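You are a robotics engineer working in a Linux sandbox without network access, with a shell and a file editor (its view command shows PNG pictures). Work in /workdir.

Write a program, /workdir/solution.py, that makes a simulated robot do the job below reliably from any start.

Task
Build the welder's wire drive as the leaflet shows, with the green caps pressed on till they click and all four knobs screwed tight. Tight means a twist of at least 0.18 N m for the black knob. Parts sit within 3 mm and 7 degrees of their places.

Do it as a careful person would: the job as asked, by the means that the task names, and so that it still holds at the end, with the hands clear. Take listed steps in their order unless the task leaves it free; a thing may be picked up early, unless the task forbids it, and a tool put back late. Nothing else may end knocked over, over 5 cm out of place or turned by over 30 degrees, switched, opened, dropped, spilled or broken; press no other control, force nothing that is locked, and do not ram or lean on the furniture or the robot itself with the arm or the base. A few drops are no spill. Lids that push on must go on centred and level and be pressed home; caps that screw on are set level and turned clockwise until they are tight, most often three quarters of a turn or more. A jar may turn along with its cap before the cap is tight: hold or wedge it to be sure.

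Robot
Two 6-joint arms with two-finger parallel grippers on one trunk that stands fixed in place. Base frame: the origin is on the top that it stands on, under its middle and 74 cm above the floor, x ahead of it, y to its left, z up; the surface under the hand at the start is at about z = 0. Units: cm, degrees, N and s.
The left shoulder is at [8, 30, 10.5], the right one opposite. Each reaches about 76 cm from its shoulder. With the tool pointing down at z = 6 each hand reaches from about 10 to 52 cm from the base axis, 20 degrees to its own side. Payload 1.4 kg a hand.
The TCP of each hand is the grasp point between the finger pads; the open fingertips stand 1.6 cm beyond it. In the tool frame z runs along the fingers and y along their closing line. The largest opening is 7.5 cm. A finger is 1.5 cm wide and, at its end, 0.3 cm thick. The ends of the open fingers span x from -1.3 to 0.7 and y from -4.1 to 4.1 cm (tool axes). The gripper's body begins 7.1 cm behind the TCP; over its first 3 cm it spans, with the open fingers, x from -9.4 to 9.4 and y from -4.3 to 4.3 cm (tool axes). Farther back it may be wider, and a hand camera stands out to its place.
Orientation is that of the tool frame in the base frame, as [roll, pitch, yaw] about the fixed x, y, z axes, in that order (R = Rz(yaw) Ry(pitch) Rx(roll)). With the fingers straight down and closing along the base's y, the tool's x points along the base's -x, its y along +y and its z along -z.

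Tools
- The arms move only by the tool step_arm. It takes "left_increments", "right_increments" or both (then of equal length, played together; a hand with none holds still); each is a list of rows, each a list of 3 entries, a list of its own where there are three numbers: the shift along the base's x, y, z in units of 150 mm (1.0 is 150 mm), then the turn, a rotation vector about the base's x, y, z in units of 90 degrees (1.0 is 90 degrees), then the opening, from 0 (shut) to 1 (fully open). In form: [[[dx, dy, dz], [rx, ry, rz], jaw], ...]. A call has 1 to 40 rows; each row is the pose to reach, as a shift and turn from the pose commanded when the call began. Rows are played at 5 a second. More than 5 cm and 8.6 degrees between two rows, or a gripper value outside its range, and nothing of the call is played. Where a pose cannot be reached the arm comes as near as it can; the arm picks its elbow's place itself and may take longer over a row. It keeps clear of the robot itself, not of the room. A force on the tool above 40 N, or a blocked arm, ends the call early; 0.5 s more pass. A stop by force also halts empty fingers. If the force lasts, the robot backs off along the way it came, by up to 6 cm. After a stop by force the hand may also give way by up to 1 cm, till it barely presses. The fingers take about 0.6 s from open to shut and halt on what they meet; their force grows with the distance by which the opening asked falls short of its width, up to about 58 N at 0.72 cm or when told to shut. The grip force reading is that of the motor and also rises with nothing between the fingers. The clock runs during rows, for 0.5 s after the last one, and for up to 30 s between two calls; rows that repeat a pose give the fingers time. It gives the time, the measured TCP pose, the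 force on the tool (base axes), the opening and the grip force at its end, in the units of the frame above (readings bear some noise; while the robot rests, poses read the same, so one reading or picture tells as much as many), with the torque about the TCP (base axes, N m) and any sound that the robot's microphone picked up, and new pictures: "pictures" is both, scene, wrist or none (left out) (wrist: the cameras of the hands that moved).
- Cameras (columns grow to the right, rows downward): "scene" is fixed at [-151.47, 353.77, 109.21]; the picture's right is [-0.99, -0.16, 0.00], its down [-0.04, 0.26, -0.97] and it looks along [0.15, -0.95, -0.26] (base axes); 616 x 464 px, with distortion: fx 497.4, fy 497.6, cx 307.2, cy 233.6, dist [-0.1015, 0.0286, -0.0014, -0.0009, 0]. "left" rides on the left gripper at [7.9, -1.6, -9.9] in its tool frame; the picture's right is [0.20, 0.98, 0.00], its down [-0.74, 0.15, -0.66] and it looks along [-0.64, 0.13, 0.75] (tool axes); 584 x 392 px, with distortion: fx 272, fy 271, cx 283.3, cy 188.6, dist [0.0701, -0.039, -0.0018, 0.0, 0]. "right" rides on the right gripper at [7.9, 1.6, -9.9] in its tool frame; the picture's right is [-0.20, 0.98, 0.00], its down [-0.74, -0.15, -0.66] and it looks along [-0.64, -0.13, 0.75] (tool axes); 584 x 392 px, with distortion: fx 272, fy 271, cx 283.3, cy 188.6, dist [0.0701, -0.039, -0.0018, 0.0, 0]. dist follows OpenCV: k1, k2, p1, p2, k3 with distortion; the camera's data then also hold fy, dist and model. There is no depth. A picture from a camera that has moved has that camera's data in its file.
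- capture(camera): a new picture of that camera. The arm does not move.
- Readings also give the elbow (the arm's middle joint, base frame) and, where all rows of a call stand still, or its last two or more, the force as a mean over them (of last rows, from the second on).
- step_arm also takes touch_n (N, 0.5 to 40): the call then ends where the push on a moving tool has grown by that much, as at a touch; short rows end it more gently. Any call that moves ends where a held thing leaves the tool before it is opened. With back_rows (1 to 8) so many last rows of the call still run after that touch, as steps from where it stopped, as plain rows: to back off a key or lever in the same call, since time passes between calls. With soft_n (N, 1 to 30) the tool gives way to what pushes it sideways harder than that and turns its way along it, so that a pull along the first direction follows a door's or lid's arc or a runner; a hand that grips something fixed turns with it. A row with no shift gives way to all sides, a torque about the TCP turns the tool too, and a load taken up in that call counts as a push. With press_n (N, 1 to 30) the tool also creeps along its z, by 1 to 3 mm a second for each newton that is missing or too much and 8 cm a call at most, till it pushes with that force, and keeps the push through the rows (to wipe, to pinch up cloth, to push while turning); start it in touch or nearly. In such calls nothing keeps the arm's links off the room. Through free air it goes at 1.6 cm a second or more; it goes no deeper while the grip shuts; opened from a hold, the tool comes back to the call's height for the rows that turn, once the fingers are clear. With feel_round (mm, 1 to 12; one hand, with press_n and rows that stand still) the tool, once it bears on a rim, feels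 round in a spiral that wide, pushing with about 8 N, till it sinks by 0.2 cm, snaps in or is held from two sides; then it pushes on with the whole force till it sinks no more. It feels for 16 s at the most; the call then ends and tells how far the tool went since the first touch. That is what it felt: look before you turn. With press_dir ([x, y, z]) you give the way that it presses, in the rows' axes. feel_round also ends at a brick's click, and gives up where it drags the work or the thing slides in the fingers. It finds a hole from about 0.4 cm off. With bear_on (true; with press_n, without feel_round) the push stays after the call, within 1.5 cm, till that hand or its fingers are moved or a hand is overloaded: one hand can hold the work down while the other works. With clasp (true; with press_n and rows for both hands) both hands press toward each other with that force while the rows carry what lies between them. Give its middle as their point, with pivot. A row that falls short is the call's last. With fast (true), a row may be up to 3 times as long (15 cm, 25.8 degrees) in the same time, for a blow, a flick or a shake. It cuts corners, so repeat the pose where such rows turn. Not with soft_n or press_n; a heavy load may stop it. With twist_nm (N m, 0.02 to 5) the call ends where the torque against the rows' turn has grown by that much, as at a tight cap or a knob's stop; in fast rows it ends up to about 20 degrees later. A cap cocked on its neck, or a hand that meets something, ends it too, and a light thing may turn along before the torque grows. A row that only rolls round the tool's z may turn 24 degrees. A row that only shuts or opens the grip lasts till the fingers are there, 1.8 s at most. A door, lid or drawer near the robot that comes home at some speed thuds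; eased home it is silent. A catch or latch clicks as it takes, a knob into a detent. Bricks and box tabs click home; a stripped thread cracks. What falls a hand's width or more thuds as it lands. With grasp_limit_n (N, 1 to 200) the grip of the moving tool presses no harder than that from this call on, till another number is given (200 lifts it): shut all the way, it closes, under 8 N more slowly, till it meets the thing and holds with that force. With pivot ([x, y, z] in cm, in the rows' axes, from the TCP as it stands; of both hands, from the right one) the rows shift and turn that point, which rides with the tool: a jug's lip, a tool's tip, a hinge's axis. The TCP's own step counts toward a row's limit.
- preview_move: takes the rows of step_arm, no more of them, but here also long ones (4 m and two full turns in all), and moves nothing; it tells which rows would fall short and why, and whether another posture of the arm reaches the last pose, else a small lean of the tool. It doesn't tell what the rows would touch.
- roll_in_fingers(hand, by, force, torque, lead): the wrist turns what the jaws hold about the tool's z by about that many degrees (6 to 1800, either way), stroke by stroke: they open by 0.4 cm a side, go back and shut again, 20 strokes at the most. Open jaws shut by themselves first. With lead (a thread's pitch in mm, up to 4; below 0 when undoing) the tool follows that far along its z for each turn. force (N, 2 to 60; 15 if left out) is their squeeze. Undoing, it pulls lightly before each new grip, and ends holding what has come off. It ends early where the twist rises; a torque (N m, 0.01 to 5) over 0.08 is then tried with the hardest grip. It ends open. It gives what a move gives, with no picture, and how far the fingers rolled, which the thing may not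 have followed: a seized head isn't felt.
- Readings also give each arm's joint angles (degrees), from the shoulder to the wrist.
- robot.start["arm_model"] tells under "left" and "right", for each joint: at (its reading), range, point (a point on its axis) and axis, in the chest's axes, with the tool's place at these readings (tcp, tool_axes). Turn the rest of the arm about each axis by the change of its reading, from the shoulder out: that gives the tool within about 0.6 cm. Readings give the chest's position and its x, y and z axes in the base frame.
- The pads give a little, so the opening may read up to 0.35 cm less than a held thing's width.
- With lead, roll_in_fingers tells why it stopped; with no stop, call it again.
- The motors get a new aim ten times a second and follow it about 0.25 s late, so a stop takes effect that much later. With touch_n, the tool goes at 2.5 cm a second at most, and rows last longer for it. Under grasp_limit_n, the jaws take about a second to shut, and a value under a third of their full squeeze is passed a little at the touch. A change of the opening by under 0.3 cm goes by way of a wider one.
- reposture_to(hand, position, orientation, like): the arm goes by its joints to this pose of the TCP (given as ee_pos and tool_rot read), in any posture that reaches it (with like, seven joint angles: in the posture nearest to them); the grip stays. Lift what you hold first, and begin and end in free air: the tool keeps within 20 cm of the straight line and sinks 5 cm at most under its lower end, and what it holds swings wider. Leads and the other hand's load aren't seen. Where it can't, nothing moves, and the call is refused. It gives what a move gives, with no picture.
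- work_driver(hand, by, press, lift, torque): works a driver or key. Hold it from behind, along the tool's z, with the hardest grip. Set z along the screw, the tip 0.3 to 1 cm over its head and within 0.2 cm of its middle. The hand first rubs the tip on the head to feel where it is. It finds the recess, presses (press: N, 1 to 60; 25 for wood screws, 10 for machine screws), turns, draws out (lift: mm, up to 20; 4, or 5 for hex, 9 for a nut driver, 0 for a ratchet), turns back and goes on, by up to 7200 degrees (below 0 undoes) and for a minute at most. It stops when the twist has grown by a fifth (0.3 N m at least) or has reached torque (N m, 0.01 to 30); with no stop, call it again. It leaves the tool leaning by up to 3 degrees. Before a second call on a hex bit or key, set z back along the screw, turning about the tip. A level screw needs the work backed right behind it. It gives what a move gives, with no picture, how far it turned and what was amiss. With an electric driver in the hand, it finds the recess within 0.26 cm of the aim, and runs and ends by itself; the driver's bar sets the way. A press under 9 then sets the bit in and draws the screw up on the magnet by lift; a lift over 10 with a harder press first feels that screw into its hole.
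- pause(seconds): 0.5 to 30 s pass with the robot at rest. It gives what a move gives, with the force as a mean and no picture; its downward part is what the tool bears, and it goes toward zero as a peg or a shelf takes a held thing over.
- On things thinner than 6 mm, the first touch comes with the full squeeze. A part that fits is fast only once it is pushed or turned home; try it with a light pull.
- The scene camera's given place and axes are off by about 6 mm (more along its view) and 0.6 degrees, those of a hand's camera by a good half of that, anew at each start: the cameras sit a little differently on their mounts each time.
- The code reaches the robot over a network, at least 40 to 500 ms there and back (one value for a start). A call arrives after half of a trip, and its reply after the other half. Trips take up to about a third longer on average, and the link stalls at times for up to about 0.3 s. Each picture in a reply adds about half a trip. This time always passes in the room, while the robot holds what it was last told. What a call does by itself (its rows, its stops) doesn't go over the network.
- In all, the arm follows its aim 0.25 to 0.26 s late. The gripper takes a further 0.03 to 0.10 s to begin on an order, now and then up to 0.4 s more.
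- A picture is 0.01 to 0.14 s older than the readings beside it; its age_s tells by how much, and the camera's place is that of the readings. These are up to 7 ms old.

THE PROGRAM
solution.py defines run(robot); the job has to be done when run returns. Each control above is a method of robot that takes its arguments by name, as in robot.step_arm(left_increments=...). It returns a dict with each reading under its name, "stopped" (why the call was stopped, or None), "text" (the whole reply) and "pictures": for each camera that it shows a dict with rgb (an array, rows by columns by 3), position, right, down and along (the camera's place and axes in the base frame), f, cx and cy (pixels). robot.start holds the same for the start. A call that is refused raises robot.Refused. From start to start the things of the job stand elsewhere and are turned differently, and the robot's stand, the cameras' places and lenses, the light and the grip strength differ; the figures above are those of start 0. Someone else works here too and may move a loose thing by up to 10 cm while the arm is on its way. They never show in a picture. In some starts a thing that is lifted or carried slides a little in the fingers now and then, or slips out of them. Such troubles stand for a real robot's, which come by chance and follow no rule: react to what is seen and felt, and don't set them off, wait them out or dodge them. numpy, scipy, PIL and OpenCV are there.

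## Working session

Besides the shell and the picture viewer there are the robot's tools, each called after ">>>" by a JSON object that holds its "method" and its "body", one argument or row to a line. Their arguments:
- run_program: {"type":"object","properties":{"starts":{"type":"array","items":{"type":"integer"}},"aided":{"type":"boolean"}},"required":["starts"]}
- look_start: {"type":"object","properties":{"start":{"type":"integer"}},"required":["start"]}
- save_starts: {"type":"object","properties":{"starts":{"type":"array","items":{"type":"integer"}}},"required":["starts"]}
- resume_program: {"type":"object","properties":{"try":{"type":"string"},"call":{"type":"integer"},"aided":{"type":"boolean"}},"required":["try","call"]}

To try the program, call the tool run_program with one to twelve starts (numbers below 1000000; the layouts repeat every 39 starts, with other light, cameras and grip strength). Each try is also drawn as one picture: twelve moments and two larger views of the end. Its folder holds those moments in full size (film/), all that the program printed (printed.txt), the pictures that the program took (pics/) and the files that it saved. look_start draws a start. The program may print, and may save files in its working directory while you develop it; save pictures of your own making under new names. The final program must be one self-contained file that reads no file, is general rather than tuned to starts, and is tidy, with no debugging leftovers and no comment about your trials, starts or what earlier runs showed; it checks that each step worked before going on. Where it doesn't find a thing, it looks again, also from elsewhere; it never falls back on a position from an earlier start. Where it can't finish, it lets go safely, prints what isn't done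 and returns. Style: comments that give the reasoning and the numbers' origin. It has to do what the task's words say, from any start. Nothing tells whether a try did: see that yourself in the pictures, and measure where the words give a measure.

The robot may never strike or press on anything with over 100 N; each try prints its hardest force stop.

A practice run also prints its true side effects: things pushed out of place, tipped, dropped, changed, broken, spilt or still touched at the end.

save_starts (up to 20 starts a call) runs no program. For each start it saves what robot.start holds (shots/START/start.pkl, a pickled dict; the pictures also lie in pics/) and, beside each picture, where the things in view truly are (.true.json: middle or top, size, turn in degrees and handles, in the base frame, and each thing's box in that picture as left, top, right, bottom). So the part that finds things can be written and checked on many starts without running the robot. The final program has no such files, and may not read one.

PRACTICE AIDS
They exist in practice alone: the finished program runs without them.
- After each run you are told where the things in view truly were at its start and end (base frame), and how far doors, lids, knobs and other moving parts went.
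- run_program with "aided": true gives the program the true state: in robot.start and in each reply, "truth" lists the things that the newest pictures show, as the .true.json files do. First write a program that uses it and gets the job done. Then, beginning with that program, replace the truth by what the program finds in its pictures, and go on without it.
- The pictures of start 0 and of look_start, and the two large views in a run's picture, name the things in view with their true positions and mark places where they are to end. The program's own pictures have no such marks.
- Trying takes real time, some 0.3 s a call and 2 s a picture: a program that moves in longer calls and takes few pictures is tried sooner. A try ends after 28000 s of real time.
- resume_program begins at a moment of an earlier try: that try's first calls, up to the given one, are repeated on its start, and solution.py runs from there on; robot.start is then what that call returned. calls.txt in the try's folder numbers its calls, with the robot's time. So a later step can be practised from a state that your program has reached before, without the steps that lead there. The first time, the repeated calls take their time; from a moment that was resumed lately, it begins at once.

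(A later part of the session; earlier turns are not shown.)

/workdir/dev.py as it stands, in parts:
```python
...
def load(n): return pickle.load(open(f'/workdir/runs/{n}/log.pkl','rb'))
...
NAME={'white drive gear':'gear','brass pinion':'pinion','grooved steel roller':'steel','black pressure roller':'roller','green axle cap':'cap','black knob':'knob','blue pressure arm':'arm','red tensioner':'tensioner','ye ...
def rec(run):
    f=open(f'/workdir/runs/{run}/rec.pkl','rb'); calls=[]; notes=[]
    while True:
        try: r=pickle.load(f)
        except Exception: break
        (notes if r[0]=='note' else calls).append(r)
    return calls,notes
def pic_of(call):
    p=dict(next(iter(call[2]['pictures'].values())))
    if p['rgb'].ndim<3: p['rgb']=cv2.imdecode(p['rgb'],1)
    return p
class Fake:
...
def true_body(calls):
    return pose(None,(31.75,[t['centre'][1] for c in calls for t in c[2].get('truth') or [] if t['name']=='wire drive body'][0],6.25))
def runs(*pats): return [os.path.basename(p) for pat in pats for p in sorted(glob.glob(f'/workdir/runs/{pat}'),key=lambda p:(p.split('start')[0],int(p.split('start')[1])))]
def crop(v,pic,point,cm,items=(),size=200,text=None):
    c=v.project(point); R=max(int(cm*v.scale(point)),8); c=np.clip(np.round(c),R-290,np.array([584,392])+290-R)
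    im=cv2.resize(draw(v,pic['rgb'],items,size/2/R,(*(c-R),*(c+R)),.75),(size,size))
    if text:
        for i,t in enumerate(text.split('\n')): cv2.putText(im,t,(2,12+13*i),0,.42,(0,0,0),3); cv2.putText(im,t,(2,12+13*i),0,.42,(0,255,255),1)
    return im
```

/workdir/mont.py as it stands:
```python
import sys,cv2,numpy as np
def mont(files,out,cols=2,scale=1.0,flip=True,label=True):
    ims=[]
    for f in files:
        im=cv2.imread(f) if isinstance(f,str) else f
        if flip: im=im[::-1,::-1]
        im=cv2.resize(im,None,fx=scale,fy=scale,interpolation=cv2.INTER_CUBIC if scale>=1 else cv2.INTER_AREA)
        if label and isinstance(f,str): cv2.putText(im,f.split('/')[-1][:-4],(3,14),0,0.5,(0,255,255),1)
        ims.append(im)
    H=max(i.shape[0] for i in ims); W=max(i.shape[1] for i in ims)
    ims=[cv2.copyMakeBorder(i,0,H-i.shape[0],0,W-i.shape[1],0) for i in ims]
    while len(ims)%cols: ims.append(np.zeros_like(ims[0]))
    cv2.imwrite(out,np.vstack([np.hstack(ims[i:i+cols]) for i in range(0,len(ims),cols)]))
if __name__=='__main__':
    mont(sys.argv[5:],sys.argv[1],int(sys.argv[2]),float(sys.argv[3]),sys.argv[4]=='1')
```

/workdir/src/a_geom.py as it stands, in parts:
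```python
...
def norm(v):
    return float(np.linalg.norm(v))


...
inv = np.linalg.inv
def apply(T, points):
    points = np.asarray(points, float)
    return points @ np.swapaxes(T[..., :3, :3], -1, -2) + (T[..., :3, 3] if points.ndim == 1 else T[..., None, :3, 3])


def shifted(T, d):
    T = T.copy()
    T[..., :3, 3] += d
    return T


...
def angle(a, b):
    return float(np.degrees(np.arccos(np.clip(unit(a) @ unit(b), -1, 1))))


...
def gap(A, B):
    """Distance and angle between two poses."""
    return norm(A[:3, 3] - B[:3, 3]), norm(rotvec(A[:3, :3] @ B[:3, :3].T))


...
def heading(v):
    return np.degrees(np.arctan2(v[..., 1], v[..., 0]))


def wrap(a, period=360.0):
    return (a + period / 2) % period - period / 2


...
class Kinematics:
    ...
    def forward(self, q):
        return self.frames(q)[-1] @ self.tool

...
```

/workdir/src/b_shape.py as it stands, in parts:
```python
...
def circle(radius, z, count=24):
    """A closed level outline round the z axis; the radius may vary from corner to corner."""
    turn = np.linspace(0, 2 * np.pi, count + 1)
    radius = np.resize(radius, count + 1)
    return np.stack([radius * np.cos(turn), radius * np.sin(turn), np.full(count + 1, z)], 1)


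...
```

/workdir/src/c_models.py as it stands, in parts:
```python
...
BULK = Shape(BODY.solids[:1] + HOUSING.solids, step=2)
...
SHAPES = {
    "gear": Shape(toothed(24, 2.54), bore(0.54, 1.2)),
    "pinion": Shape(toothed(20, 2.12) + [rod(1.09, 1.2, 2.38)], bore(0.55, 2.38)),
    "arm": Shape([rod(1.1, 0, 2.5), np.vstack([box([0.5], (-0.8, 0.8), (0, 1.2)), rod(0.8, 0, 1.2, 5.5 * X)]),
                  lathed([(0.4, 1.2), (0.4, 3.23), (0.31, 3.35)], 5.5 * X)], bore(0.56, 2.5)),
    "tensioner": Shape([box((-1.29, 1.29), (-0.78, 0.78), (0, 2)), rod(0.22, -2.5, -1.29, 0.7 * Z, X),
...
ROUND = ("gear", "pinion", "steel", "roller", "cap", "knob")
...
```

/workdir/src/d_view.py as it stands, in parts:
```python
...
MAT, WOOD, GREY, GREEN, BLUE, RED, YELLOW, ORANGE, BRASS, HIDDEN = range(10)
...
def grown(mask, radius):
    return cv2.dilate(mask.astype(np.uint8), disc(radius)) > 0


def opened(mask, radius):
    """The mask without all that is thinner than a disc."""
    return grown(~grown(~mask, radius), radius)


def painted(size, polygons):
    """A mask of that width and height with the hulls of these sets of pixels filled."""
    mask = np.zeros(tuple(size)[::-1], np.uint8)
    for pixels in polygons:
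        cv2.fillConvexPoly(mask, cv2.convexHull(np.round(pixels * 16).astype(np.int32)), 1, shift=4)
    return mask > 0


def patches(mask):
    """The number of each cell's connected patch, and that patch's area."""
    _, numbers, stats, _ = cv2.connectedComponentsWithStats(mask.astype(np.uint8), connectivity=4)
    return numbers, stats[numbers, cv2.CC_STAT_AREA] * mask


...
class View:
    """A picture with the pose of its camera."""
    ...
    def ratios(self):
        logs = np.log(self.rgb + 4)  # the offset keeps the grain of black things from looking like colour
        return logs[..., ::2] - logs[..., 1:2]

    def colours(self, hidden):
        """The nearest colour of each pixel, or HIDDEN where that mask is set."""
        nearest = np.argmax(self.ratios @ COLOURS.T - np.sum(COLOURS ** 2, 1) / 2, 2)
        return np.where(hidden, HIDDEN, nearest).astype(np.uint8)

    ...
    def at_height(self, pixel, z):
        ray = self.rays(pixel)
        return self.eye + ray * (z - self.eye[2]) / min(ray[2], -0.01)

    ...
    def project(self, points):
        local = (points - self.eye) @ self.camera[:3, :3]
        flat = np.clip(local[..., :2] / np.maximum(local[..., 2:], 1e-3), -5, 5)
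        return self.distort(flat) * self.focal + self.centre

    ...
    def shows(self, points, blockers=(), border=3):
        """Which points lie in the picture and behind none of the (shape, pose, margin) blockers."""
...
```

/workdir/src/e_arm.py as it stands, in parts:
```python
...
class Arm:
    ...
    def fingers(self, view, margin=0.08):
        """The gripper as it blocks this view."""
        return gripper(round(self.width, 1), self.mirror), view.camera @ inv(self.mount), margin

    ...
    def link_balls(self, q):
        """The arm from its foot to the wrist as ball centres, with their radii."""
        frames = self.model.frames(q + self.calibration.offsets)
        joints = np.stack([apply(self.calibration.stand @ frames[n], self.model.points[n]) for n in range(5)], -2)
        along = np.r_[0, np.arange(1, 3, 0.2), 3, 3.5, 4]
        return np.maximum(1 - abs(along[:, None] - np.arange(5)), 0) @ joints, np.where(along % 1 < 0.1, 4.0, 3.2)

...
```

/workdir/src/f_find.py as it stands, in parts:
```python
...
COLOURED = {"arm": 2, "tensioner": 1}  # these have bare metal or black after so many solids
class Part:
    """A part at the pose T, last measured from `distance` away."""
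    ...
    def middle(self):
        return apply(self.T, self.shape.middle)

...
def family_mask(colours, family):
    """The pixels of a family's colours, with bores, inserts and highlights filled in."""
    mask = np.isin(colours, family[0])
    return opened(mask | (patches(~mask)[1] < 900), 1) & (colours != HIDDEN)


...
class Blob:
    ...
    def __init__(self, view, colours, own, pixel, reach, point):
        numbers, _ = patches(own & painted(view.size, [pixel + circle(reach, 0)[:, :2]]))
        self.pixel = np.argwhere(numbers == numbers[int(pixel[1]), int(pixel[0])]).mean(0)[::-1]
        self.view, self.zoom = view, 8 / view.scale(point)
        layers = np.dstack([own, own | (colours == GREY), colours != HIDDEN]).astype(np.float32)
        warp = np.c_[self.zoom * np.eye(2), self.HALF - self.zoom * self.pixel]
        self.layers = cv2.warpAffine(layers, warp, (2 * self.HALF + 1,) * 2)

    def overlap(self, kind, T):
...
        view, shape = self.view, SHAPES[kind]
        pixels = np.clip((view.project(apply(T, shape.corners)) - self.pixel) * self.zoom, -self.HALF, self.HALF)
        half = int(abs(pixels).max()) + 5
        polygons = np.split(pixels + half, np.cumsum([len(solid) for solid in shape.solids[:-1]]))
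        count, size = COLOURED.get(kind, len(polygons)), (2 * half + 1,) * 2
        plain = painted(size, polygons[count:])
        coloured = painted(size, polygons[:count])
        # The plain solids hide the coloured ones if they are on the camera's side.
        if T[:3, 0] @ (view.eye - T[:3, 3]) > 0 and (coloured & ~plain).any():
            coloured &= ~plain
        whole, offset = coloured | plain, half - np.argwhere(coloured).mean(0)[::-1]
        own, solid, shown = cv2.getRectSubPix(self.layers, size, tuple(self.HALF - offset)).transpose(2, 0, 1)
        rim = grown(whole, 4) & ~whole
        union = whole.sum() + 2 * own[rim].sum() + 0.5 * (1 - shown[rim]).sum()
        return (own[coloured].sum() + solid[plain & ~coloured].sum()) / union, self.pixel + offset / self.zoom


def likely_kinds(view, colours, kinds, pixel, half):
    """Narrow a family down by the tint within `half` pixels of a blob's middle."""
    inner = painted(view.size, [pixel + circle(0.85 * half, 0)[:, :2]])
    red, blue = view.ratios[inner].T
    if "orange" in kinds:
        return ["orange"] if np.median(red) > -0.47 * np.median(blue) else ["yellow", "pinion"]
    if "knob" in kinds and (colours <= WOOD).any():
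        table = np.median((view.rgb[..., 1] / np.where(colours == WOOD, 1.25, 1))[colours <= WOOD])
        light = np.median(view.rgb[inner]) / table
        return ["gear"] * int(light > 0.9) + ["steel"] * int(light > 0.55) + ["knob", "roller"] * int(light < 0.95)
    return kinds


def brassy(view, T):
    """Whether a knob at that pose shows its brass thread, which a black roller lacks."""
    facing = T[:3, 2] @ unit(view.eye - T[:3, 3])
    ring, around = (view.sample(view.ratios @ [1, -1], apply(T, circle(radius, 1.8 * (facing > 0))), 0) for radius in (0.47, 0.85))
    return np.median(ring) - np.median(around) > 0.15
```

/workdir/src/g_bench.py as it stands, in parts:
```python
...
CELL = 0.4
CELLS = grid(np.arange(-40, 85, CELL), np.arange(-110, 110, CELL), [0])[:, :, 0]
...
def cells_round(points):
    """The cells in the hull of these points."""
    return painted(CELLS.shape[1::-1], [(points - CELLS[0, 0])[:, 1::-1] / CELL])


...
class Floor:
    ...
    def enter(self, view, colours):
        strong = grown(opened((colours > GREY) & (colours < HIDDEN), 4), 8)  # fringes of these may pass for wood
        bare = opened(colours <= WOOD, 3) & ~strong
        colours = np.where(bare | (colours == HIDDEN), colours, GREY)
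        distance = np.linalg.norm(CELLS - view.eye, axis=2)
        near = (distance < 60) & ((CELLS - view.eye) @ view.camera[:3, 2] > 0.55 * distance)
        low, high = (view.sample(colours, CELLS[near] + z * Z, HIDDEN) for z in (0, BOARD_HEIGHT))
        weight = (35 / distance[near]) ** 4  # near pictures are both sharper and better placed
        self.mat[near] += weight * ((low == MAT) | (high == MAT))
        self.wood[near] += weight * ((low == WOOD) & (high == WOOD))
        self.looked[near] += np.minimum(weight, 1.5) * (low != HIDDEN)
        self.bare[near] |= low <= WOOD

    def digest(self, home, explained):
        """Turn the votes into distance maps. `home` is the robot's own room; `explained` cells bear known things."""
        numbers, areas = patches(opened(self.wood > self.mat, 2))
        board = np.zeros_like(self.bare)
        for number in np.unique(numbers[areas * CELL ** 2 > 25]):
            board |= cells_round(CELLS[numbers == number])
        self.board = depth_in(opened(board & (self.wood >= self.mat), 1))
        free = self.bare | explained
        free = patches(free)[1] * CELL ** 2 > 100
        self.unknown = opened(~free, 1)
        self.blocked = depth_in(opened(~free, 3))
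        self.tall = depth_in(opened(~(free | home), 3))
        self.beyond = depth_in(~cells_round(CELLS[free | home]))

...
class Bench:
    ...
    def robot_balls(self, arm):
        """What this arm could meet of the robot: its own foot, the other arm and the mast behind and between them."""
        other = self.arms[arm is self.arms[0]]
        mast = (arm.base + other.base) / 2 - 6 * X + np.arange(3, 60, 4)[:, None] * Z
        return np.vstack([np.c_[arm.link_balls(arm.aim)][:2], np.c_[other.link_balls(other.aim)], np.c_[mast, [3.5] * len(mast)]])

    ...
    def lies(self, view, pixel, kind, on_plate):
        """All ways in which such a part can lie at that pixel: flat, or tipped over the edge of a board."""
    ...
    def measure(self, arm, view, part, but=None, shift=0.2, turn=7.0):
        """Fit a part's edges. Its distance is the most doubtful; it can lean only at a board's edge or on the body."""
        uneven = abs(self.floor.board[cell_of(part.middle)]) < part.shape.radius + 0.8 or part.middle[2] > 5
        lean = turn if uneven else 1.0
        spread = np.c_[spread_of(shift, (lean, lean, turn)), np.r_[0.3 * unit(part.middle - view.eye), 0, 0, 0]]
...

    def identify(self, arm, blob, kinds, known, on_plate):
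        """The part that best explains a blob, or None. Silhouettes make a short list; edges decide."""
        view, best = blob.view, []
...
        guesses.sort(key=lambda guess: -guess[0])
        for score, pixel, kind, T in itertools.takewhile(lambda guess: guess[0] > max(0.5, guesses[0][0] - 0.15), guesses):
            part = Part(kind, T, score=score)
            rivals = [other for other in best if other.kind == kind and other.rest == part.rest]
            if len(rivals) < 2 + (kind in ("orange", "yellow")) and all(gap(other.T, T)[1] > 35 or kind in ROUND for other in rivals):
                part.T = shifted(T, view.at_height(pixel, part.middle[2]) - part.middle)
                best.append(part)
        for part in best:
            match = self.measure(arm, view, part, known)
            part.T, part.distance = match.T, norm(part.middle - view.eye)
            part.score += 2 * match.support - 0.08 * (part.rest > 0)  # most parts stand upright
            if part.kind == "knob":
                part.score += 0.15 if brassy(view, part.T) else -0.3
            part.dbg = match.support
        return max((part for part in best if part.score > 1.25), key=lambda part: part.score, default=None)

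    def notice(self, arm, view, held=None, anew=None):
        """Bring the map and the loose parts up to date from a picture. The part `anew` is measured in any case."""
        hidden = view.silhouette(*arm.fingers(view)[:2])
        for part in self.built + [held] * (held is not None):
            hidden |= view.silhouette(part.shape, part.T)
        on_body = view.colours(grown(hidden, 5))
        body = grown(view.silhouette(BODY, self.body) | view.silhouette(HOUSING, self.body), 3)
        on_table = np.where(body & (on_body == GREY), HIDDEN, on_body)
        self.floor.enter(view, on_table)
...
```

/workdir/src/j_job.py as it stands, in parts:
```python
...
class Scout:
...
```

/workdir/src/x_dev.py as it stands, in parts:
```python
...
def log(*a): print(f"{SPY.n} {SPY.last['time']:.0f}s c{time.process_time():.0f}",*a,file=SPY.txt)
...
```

View /workdir/pics/m.png

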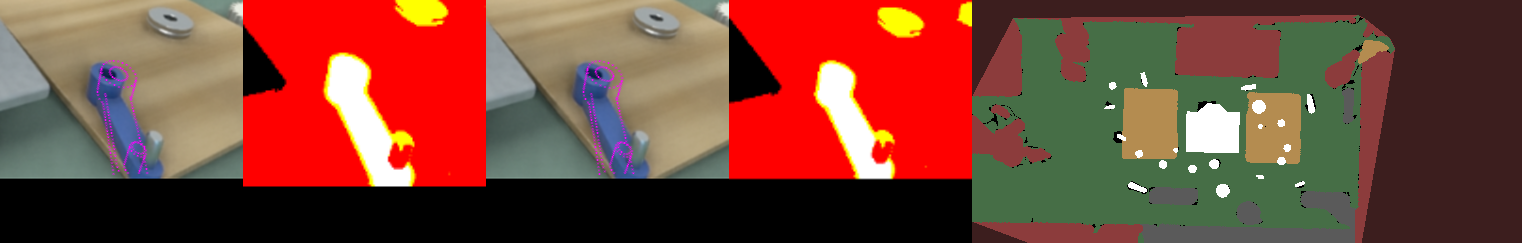

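```bash
cd /workdir && python - <<'EOF'
s=open('src/g_bench.py').read()
s=s.replace("self.bare[near] |= low <= WOOD","self.bare[near] |= low == MAT")
s=s.replace("areas * CELL ** 2 > 25]","areas * CELL ** 2 > 120]")
s=s.replace("        free = self.bare | explained\n","        free = self.bare | (self.board > -1.2) & ((self.wood > 0) | (self.board < 0)) | explained\n")
s=s.replace("cells_round(CELLS[free | home])","cells_round(CELLS[opened(free & self.bare, 6) | home])")
s=s.replace('''        return np.vstack([np.c_[arm.link_balls(arm.aim)][:2], np.c_[other.link_balls(other.aim)], np.c_[mast, [3.5] * len(mast)]])''','''        links, radii = other.link_balls(other.aim)
        hand = apply(other.calibration.forward(other.aim), [(0, 0, -2), (-5, 0, -8), (5, 0, -10)])
        balls = (*np.c_[arm.link_balls(arm.aim)][:2], *np.c_[links, radii + 1.5])
        return np.array([*balls, *((*p, 6.5) for p in hand), *((*p, 3.5) for p in mast)])''')
a=s.index('    def identify'); b=s.index('    def notice')
s=s[:a]+'''    def identify(self, arm, blob, kinds, known, on_plate):
        """The part that best explains a blob, or None. Silhouettes make a short list; edges decide."""
        view, best = blob.view, []
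        guesses = [(*blob.overlap(kind, T), kind, T) for kind in kinds for T in self.lies(view, blob.pixel, kind, on_plate)]
        guesses.sort(key=lambda guess: -guess[0])
        for score, pixel, kind, T in itertools.takewhile(lambda guess: guess[0] > max(0.45, guesses[0][0] - 0.2), guesses):
            part = Part(kind, T, score=score)
            rivals = [other for other in best if other.kind == kind and other.rest == part.rest]
            if len(rivals) < 2 + 2 * (kind in ("orange", "yellow")) and all(gap(other.T, T)[1] > 25 or kind in ROUND for other in rivals):
                part.T = shifted(T, view.at_height(pixel, part.middle[2]) - part.middle)
                best.append(part)
        for part in best:
            match = self.measure(arm, view, part, known)
            z = part.middle[2]
            part.T, part.distance = match.T, norm(part.middle - view.eye)
            part.feat = [part.score, *blob.agreement(part), match.support, match.length / blob.size, part.middle[2] - z, part.kind == "knob" and brassy(view, part.T), part.distance]
            part.score += 2 * match.support - 0.08 * (part.rest > 0)  # most parts stand upright
            if part.kind == "knob":
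                part.score += 0.15 if brassy(view, part.T) else -0.3
            part.dbg = match.support
        self.dbg = best
        return max((part for part in best if part.score > 1.25), key=lambda part: part.score, default=None)

'''+s[b:]
open('src/g_bench.py','w').write(s)
s=open('src/f_find.py').read()
s=s.replace('''        self.pixel = np.argwhere(numbers == numbers[int(pixel[1]), int(pixel[0])]).mean(0)[::-1]
''','''        members = np.argwhere(numbers == numbers[int(pixel[1]), int(pixel[0])])
        self.pixel, self.size = members.mean(0)[::-1], len(members) ** 0.5
''')
a=s.index('    def overlap'); b=s.index('def likely_kinds')
s=s[:a]+'''    def masks(self, kind, T):
        """The coloured area and the whole silhouette of a part, in a square round the blob's centroid."""
        view, shape = self.view, SHAPES[kind]
        pixels = np.clip((view.project(apply(T, shape.corners)) - self.pixel) * self.zoom, -self.HALF, self.HALF)
        half = int(abs(pixels).max()) + 6
        polygons = np.split(pixels + half, np.cumsum([len(solid) for solid in shape.solids[:-1]]))
        count, size = COLOURED.get(kind, len(polygons)), (2 * half + 1,) * 2
        coloured, plain = painted(size, polygons[:count]), painted(size, polygons[count:])
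        # The plain solids hide the coloured ones if they are on the camera's side.
        in_front = T[:3, 0] @ (view.eye - T[:3, 3]) > 0 and (coloured & ~plain).any()
        return coloured & ~plain if in_front else coloured, coloured | plain

    def overlap(self, kind, T):
        """Overlap over union of a part laid on the blob's centroid, and the pixel that its middle then has."""
        coloured, whole = self.masks(kind, T)
        offset = len(whole) // 2 - np.argwhere(coloured).mean(0)[::-1]
        own, solid, shown = cv2.getRectSubPix(self.layers, whole.shape, tuple(self.HALF - offset)).transpose(2, 0, 1)
        rim = grown(whole, 5) & ~whole
        union = whole.sum() + 1.5 * own[rim].sum() + 0.7 * (1 - shown[rim]).sum()
        return np.where(coloured, own, solid)[whole].sum() / union, self.pixel + offset / self.zoom

    def agreement(self, part):
        """The shares of a part's silhouette that are filled, of its rim that is filled too, and of its rim that is hidden."""
        coloured, whole = self.masks(part.kind, part.T)
        own, solid, shown = cv2.getRectSubPix(self.layers, whole.shape, (self.HALF, self.HALF)).transpose(2, 0, 1)
        near = grown(whole, 1)
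        return np.where(coloured, own, solid)[whole].mean(), own[grown(whole, 5) & ~near].mean(), 1 - shown[near & ~whole].mean()


'''+s[b:]
s=s.replace("return np.median(ring) - np.median(around) > 0.15","return np.median(ring) - np.median(around)")
open('src/f_find.py','w').write(s)
EOF
cat > cands.py <<'EOF'
from dev import *
from multiprocessing import Pool
cv2.setNumThreads(1)
def one(run):
    calls,notes=rec(run); s=Scout(Fake(calls[0][2])); b=s.bench; out=[]; cols=[]
    N=[d for _,tag,d in notes if tag=='notice' and not d['built']]; W=N[0]['body']@inv(true_body(calls)); truth={}
    for c in calls[:N[-1]['n']+1]:
        for t in c[2].get('truth') or []:
            if t['name'] in NAME: truth[tuple(t['centre'])]=t
    def idf(arm,blob,kinds,known,op):
        r=Bench.identify(b,arm,blob,kinds,known,op); v=blob.view; g=[]
        for x in b.dbg:
            c,t=min(truth.items(),key=lambda i:norm(apply(W,i[0])-x.middle)); e=norm(apply(W,c)-x.middle)
            k=NAME[t['name']]; tilt=angle(x.T[:3,2],Z); tt=t['tilt']
            if k in('gear','steel','roller'): tt=min(tt,180-tt)
            dy=0 if k in ROUND or tt>45 and k=='tensioner' else abs(wrap(heading(x.T[:3,0])-t['yaw']-90*(k=='tensioner'),180 if k=='orange' else 360))
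            g.append(dict(kind=x.kind,rest=x.rest,T=x.T,feat=x.feat,true=k if e<3 else None,tt=tt,ok=e<3 and k==x.kind and abs(tilt-tt)<30 and dy<20,op=op))
        if g: out.append(dict(run=run,n=d['n'],camera=d['camera'],c=g))
        return r
    b.identify=idf
    for d in N:
        s.link.reply=[c[2] for c in calls[:d['n']+1] if c[0]!='capture'][-1]; b.body=d['body']
        for a,st in zip(b.arms,d['stands']): a.calibration.stand=st; a.aim=a.joints
        a=[a for a in b.arms if a.name==d['h']][0]; a.mount=d['mount']; v=View(pic_of(calls[d['n']]),d['camera'])
        b.loose=[]; b.notice(a,v); C=v.colours(False)
        for c,t in truth.items():
            P=apply(W,c)
            if 'pinion' in t['name'] and norm(P-v.eye)<40 and v.shows(P+circle(2.5,0),[a.fingers(v),(BULK,b.body,0)]).all() and len(cols)<4 and (C==WOOD).any():
                PAL=np.array([(60,90,60),(170,130,80),(255,255,255),(0,255,0),(0,0,255),(255,0,0),(255,255,0),(255,128,0),(255,0,255)],'uint8')
                cols+=[crop(v,{'rgb':v.rgb},P,4.5,size=130),crop(v,{'rgb':PAL[C]},P,4.5,size=130,text=str(np.median(v.ratios[C==WOOD],0)))]
    return out,cols
if __name__=='__main__':
    R=Pool(2).map(one,runs(*sys.argv[1:]),1); pickle.dump(sum((r[0] for r in R),[]),open('cands.pkl','wb')); mont(sum((r[1] for r in R),[])[:24],'pics/m.png',12,1,False)
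EOF
cat > t17.py <<'EOF'
from dev import *
G=pickle.load(open('cands.pkl','rb')); print(len(G),np.mean([len(g['c']) for g in G]))
print('overlap fill spill hidden support len dz brass dist')
for k in SHAPES:
    g=[g for g in G if g['c'][0]['true']==k]; F=np.array([max((c['feat'] for c in x['c'] if c['ok']),key=lambda f:f[4]) for x in g if any(c['ok'] for c in x['c'])],float)
    print(k,len(g),len(F),np.median(F,0),np.quantile(F,.1,axis=0)[[0,1,4,6,7]],np.quantile(F,.9,axis=0)[[2,3,6]])
F=np.array([max((c['feat'] for c in x['c']),key=lambda f:f[4]) for x in G if not any(c['ok'] for c in x['c'])],float); print(len(F),np.median(F,0))
EOF
rm -f pics/m.png; time python cands.py '01[01]*'; python t17.py
```

```text
1095 5.383561643835616
overlap fill spill hidden support len dz brass dist
gear 56 50 [ 0.77  0.88  0.    0.    0.54 13.27  0.02  0.   34.56] [ 0.5   0.6   0.27 -0.19  0.  ] [0.01 0.35 0.18]
pinion 34 15 [ 0.48  0.69  0.    0.    0.55 18.45  0.31  0.   34.6 ] [0.45 0.58 0.53 0.06 0.  ] [0.   0.   0.41]
arm 49 10 [ 0.54  0.79  0.    0.    0.63 11.09 -0.12  0.   28.39] [ 0.47  0.67  0.34 -0.28  0.  ] [0.05 0.17 0.05]
tensioner 62 40 [ 0.57  0.71  0.    0.    0.58 11.17 -0.16  0.   32.71] [ 0.5   0.61  0.52 -0.31  0.  ] [0.   0.24 0.01]
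yellow 68 42 [ 0.51  0.81  0.    0.    0.57  7.83 -0.03  0.   35.31] [ 0.46  0.71  0.5  -0.11  0.  ] [0.   0.16 0.12]
orange 37 30 [ 0.6   0.6   0.    0.    0.55  8.8  -0.02  0.   38.57] [ 0.52  0.49  0.49 -0.07  0.  ] [0.   0.   0.18]
steel 57 56 [ 0.73  0.79  0.    0.    0.62  9.51 -0.2   0.   32.9 ] [ 0.49  0.59  0.53 -0.4   0.  ] [ 0.01  0.37 -0.01]
roller 53 46 [ 0.61  0.63  0.    0.    0.74  7.4  -0.23  0.   32.21] [ 0.48  0.51  0.67 -0.37  0.  ] [ 0.    0.18 -0.05]
cap 61 59 [ 0.75  0.79  0.    0.    0.65  5.18 -0.05  0.   33.93] [ 0.61  0.67  0.58 -0.14  0.  ] [0.   0.05 0.23]
knob 91 84 [ 0.66  0.7   0.    0.    0.55 12.6   0.12  0.39 31.95] [ 0.53  0.55  0.46 -0.11  0.11] [0.   0.01 0.43]
663 [ 0.5   0.85  0.49  0.    0.18  6.62  0.01  0.   37.64]
real	1m18.813s
user	2m30.969s
sys	0m0.630s
```

View /workdir/pics/m.png

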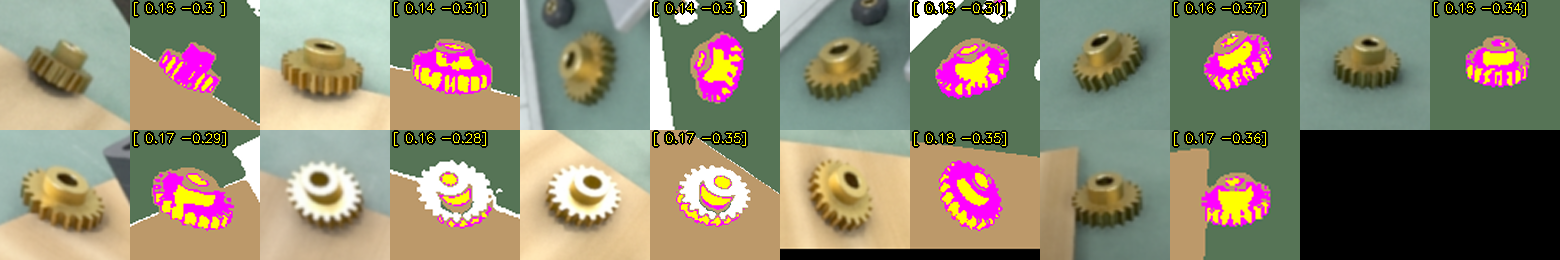

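```bash
cd /workdir && python - <<'EOF'
s=open('src/f_find.py').read()
s=s.replace("tuple(self.HALF - offset)","tuple(self.HALF + offset)")
s=s.replace("    return opened(mask | (patches(~mask)[1] < 900), 1) & (colours != HIDDEN)","""    if BRASS in family[0]:
        mask |= (colours == WOOD) & (patches(colours == WOOD)[1] < 900)  # pale brass has the colour of wood
    return grown(opened(mask | (patches(~mask)[1] < 900), 1), 1) & (colours != HIDDEN)""")
s=s.replace("1.5 * own[rim].sum()","2 * own[rim].sum()")
open('src/f_find.py','w').write(s)
s=open('src/g_bench.py').read()
s=s.replace("max(0.45, guesses[0][0] - 0.2)","max(0.55, guesses[0][0] - 0.15)")
open('src/g_bench.py','w').write(s)
EOF
cat >> t17.py <<'EOF'
from scipy.optimize import minimize
def ft(c):
    o,fill,spill,hid,sup,ln,dz,br,dist=map(float,c['feat']); k=c['kind']
    return [1,o,fill,spill,hid,sup,sup*ln/10,ln/10,abs(dz),c['rest']>0,k=='knob' and np.clip(br-.15,-.15,.15),k in('roller','cap')]
Fs=[np.vstack([np.array([ft(c) for c in g['c']],float),np.zeros(12)]) for g in G]; Ys=[np.array([c['ok'] for c in g['c']]+[not any(c['ok'] for c in g['c'])]) for g in G]
for use in ([0,1,2,3,4,5,6,7,8,9,10,11],[0,2,3,4,5,6,9,10],[0,2,3,4,5,6,8,9,10],[0,2,3,4,5,9,10]):
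    def loss(w): return sum(np.log(np.exp(F[:,use]@w).sum())-np.log(np.exp(F[:,use]@w)[y].sum()) for F,y in zip(Fs,Ys))+.003*w@w
    w=minimize(loss,np.zeros(len(use))).x; pick=[np.argmax(F[:,use]@w) for F in Fs]
    print(use,round(loss(w)),w,'wrong',sum(not y[p] and p<len(y)-1 for p,y in zip(pick,Ys)),'rejected',sum(not y[p] and p==len(y)-1 for p,y in zip(pick,Ys)),'of',sum(not y[-1] for y in Ys))
    if len(use)==8:
        ims=[]
        for g,p,y,F in zip(G,pick,Ys,Fs):
            if not y[p] and p<len(y)-1:
                c=g['c'][p]; pic=pic_of(rec(g['run'])[0][g['n']]); v=View(pic,g['camera']); S=SHAPES[c['kind']]
                ims.append(crop(v,pic,apply(c['T'],S.middle),4,[(S,c['T'],[],(255,0,255))],180,f"{g['run'][9:]}#{g['n']} {c['kind']}/{c['rest']} {F[p,use]@w:.1f} d{c['feat'][8]:.0f}\n{c['true']} t{c['tt']}"))
        mont(ims[:27],'pics/m.png',9,1,False)
EOF
time python cands.py '01[01]*'; rm -f pics/m.png; python t17.py
```

```text
639 4.460093896713615
overlap fill spill hidden support len dz brass dist
gear 49 44 [ 0.85  0.95  0.01  0.    0.56 12.6   0.04  0.   33.55] [ 0.65  0.8   0.32 -0.18  0.  ] [0.05 0.32 0.19]
pinion 31 25 [ 0.86  0.92  0.    0.    0.55 15.09  0.11  0.   34.65] [ 0.62  0.73  0.49 -0.04  0.  ] [0.01 0.34 0.36]
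arm 74 64 [ 0.73  0.87  0.    0.    0.64  9.58 -0.22  0.   32.11] [ 0.6   0.79  0.58 -0.44  0.  ] [ 0.01  0.2  -0.03]
tensioner 58 49 [ 0.77  0.79  0.    0.    0.59 10.25 -0.14  0.   34.79] [ 0.59  0.7   0.52 -0.31  0.  ] [0.   0.24 0.02]
yellow 70 67 [ 0.74  0.97  0.02  0.    0.57  6.77 -0.02  0.   35.73] [ 0.65  0.89  0.51 -0.11  0.  ] [0.09 0.22 0.14]
orange 36 36 [ 0.73  0.98  0.02  0.    0.54  6.53 -0.03  0.   37.9 ] [ 0.57  0.71  0.47 -0.11  0.  ] [0.09 0.16 0.14]
steel 50 48 [ 0.8   0.87  0.01  0.    0.63  9.21 -0.2   0.   31.68] [ 0.6   0.72  0.54 -0.39  0.  ] [0.06 0.34 0.  ]
roller 48 43 [ 0.69  0.71  0.    0.    0.74  6.84 -0.26  0.   32.52] [ 0.58  0.63  0.67 -0.37  0.  ] [ 0.01  0.08 -0.09]
cap 60 60 [ 0.82  0.93  0.    0.    0.65  4.76 -0.06  0.   33.98] [ 0.69  0.82  0.57 -0.14  0.  ] [0.01 0.09 0.23]
knob 84 81 [ 0.79  0.81  0.    0.    0.55 11.72  0.14  0.4  31.57] [ 0.62  0.66  0.47 -0.09  0.17] [0.01 0.   0.43]
122 [ 0.57  0.78  0.15  0.    0.27  8.44  0.02  0.   40.68]
[0, 1, 2, 3, 4, 5, 6, 7, 8, 9, 10, 11] 62 [-27.47  16.55   6.32  -8.53   3.48  27.6   -1.11   2.4    0.39  -3.17  20.4   -2.23] wrong 19 rejected 7 of 517
[0, 2, 3, 4, 5, 6, 9, 10] 71 [-22.39  15.92 -15.89   2.09  18.61   9.95  -2.81  21.12] wrong 16 rejected 8 of 517
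[0, 2, 3, 4, 5, 6, 8, 9, 10] 71 [-22.39  15.92 -15.9    2.1   18.61   9.94   0.02  -2.81  21.12] wrong 16 rejected 8 of 517
[0, 2, 3, 4, 5, 9, 10] 80 [-19.68  14.88 -18.27  -0.16  24.37  -2.91  19.7 ] wrong 20 rejected 8 of 517
real	0m58.932s
user	1m55.160s
sys	0m0.569s
```

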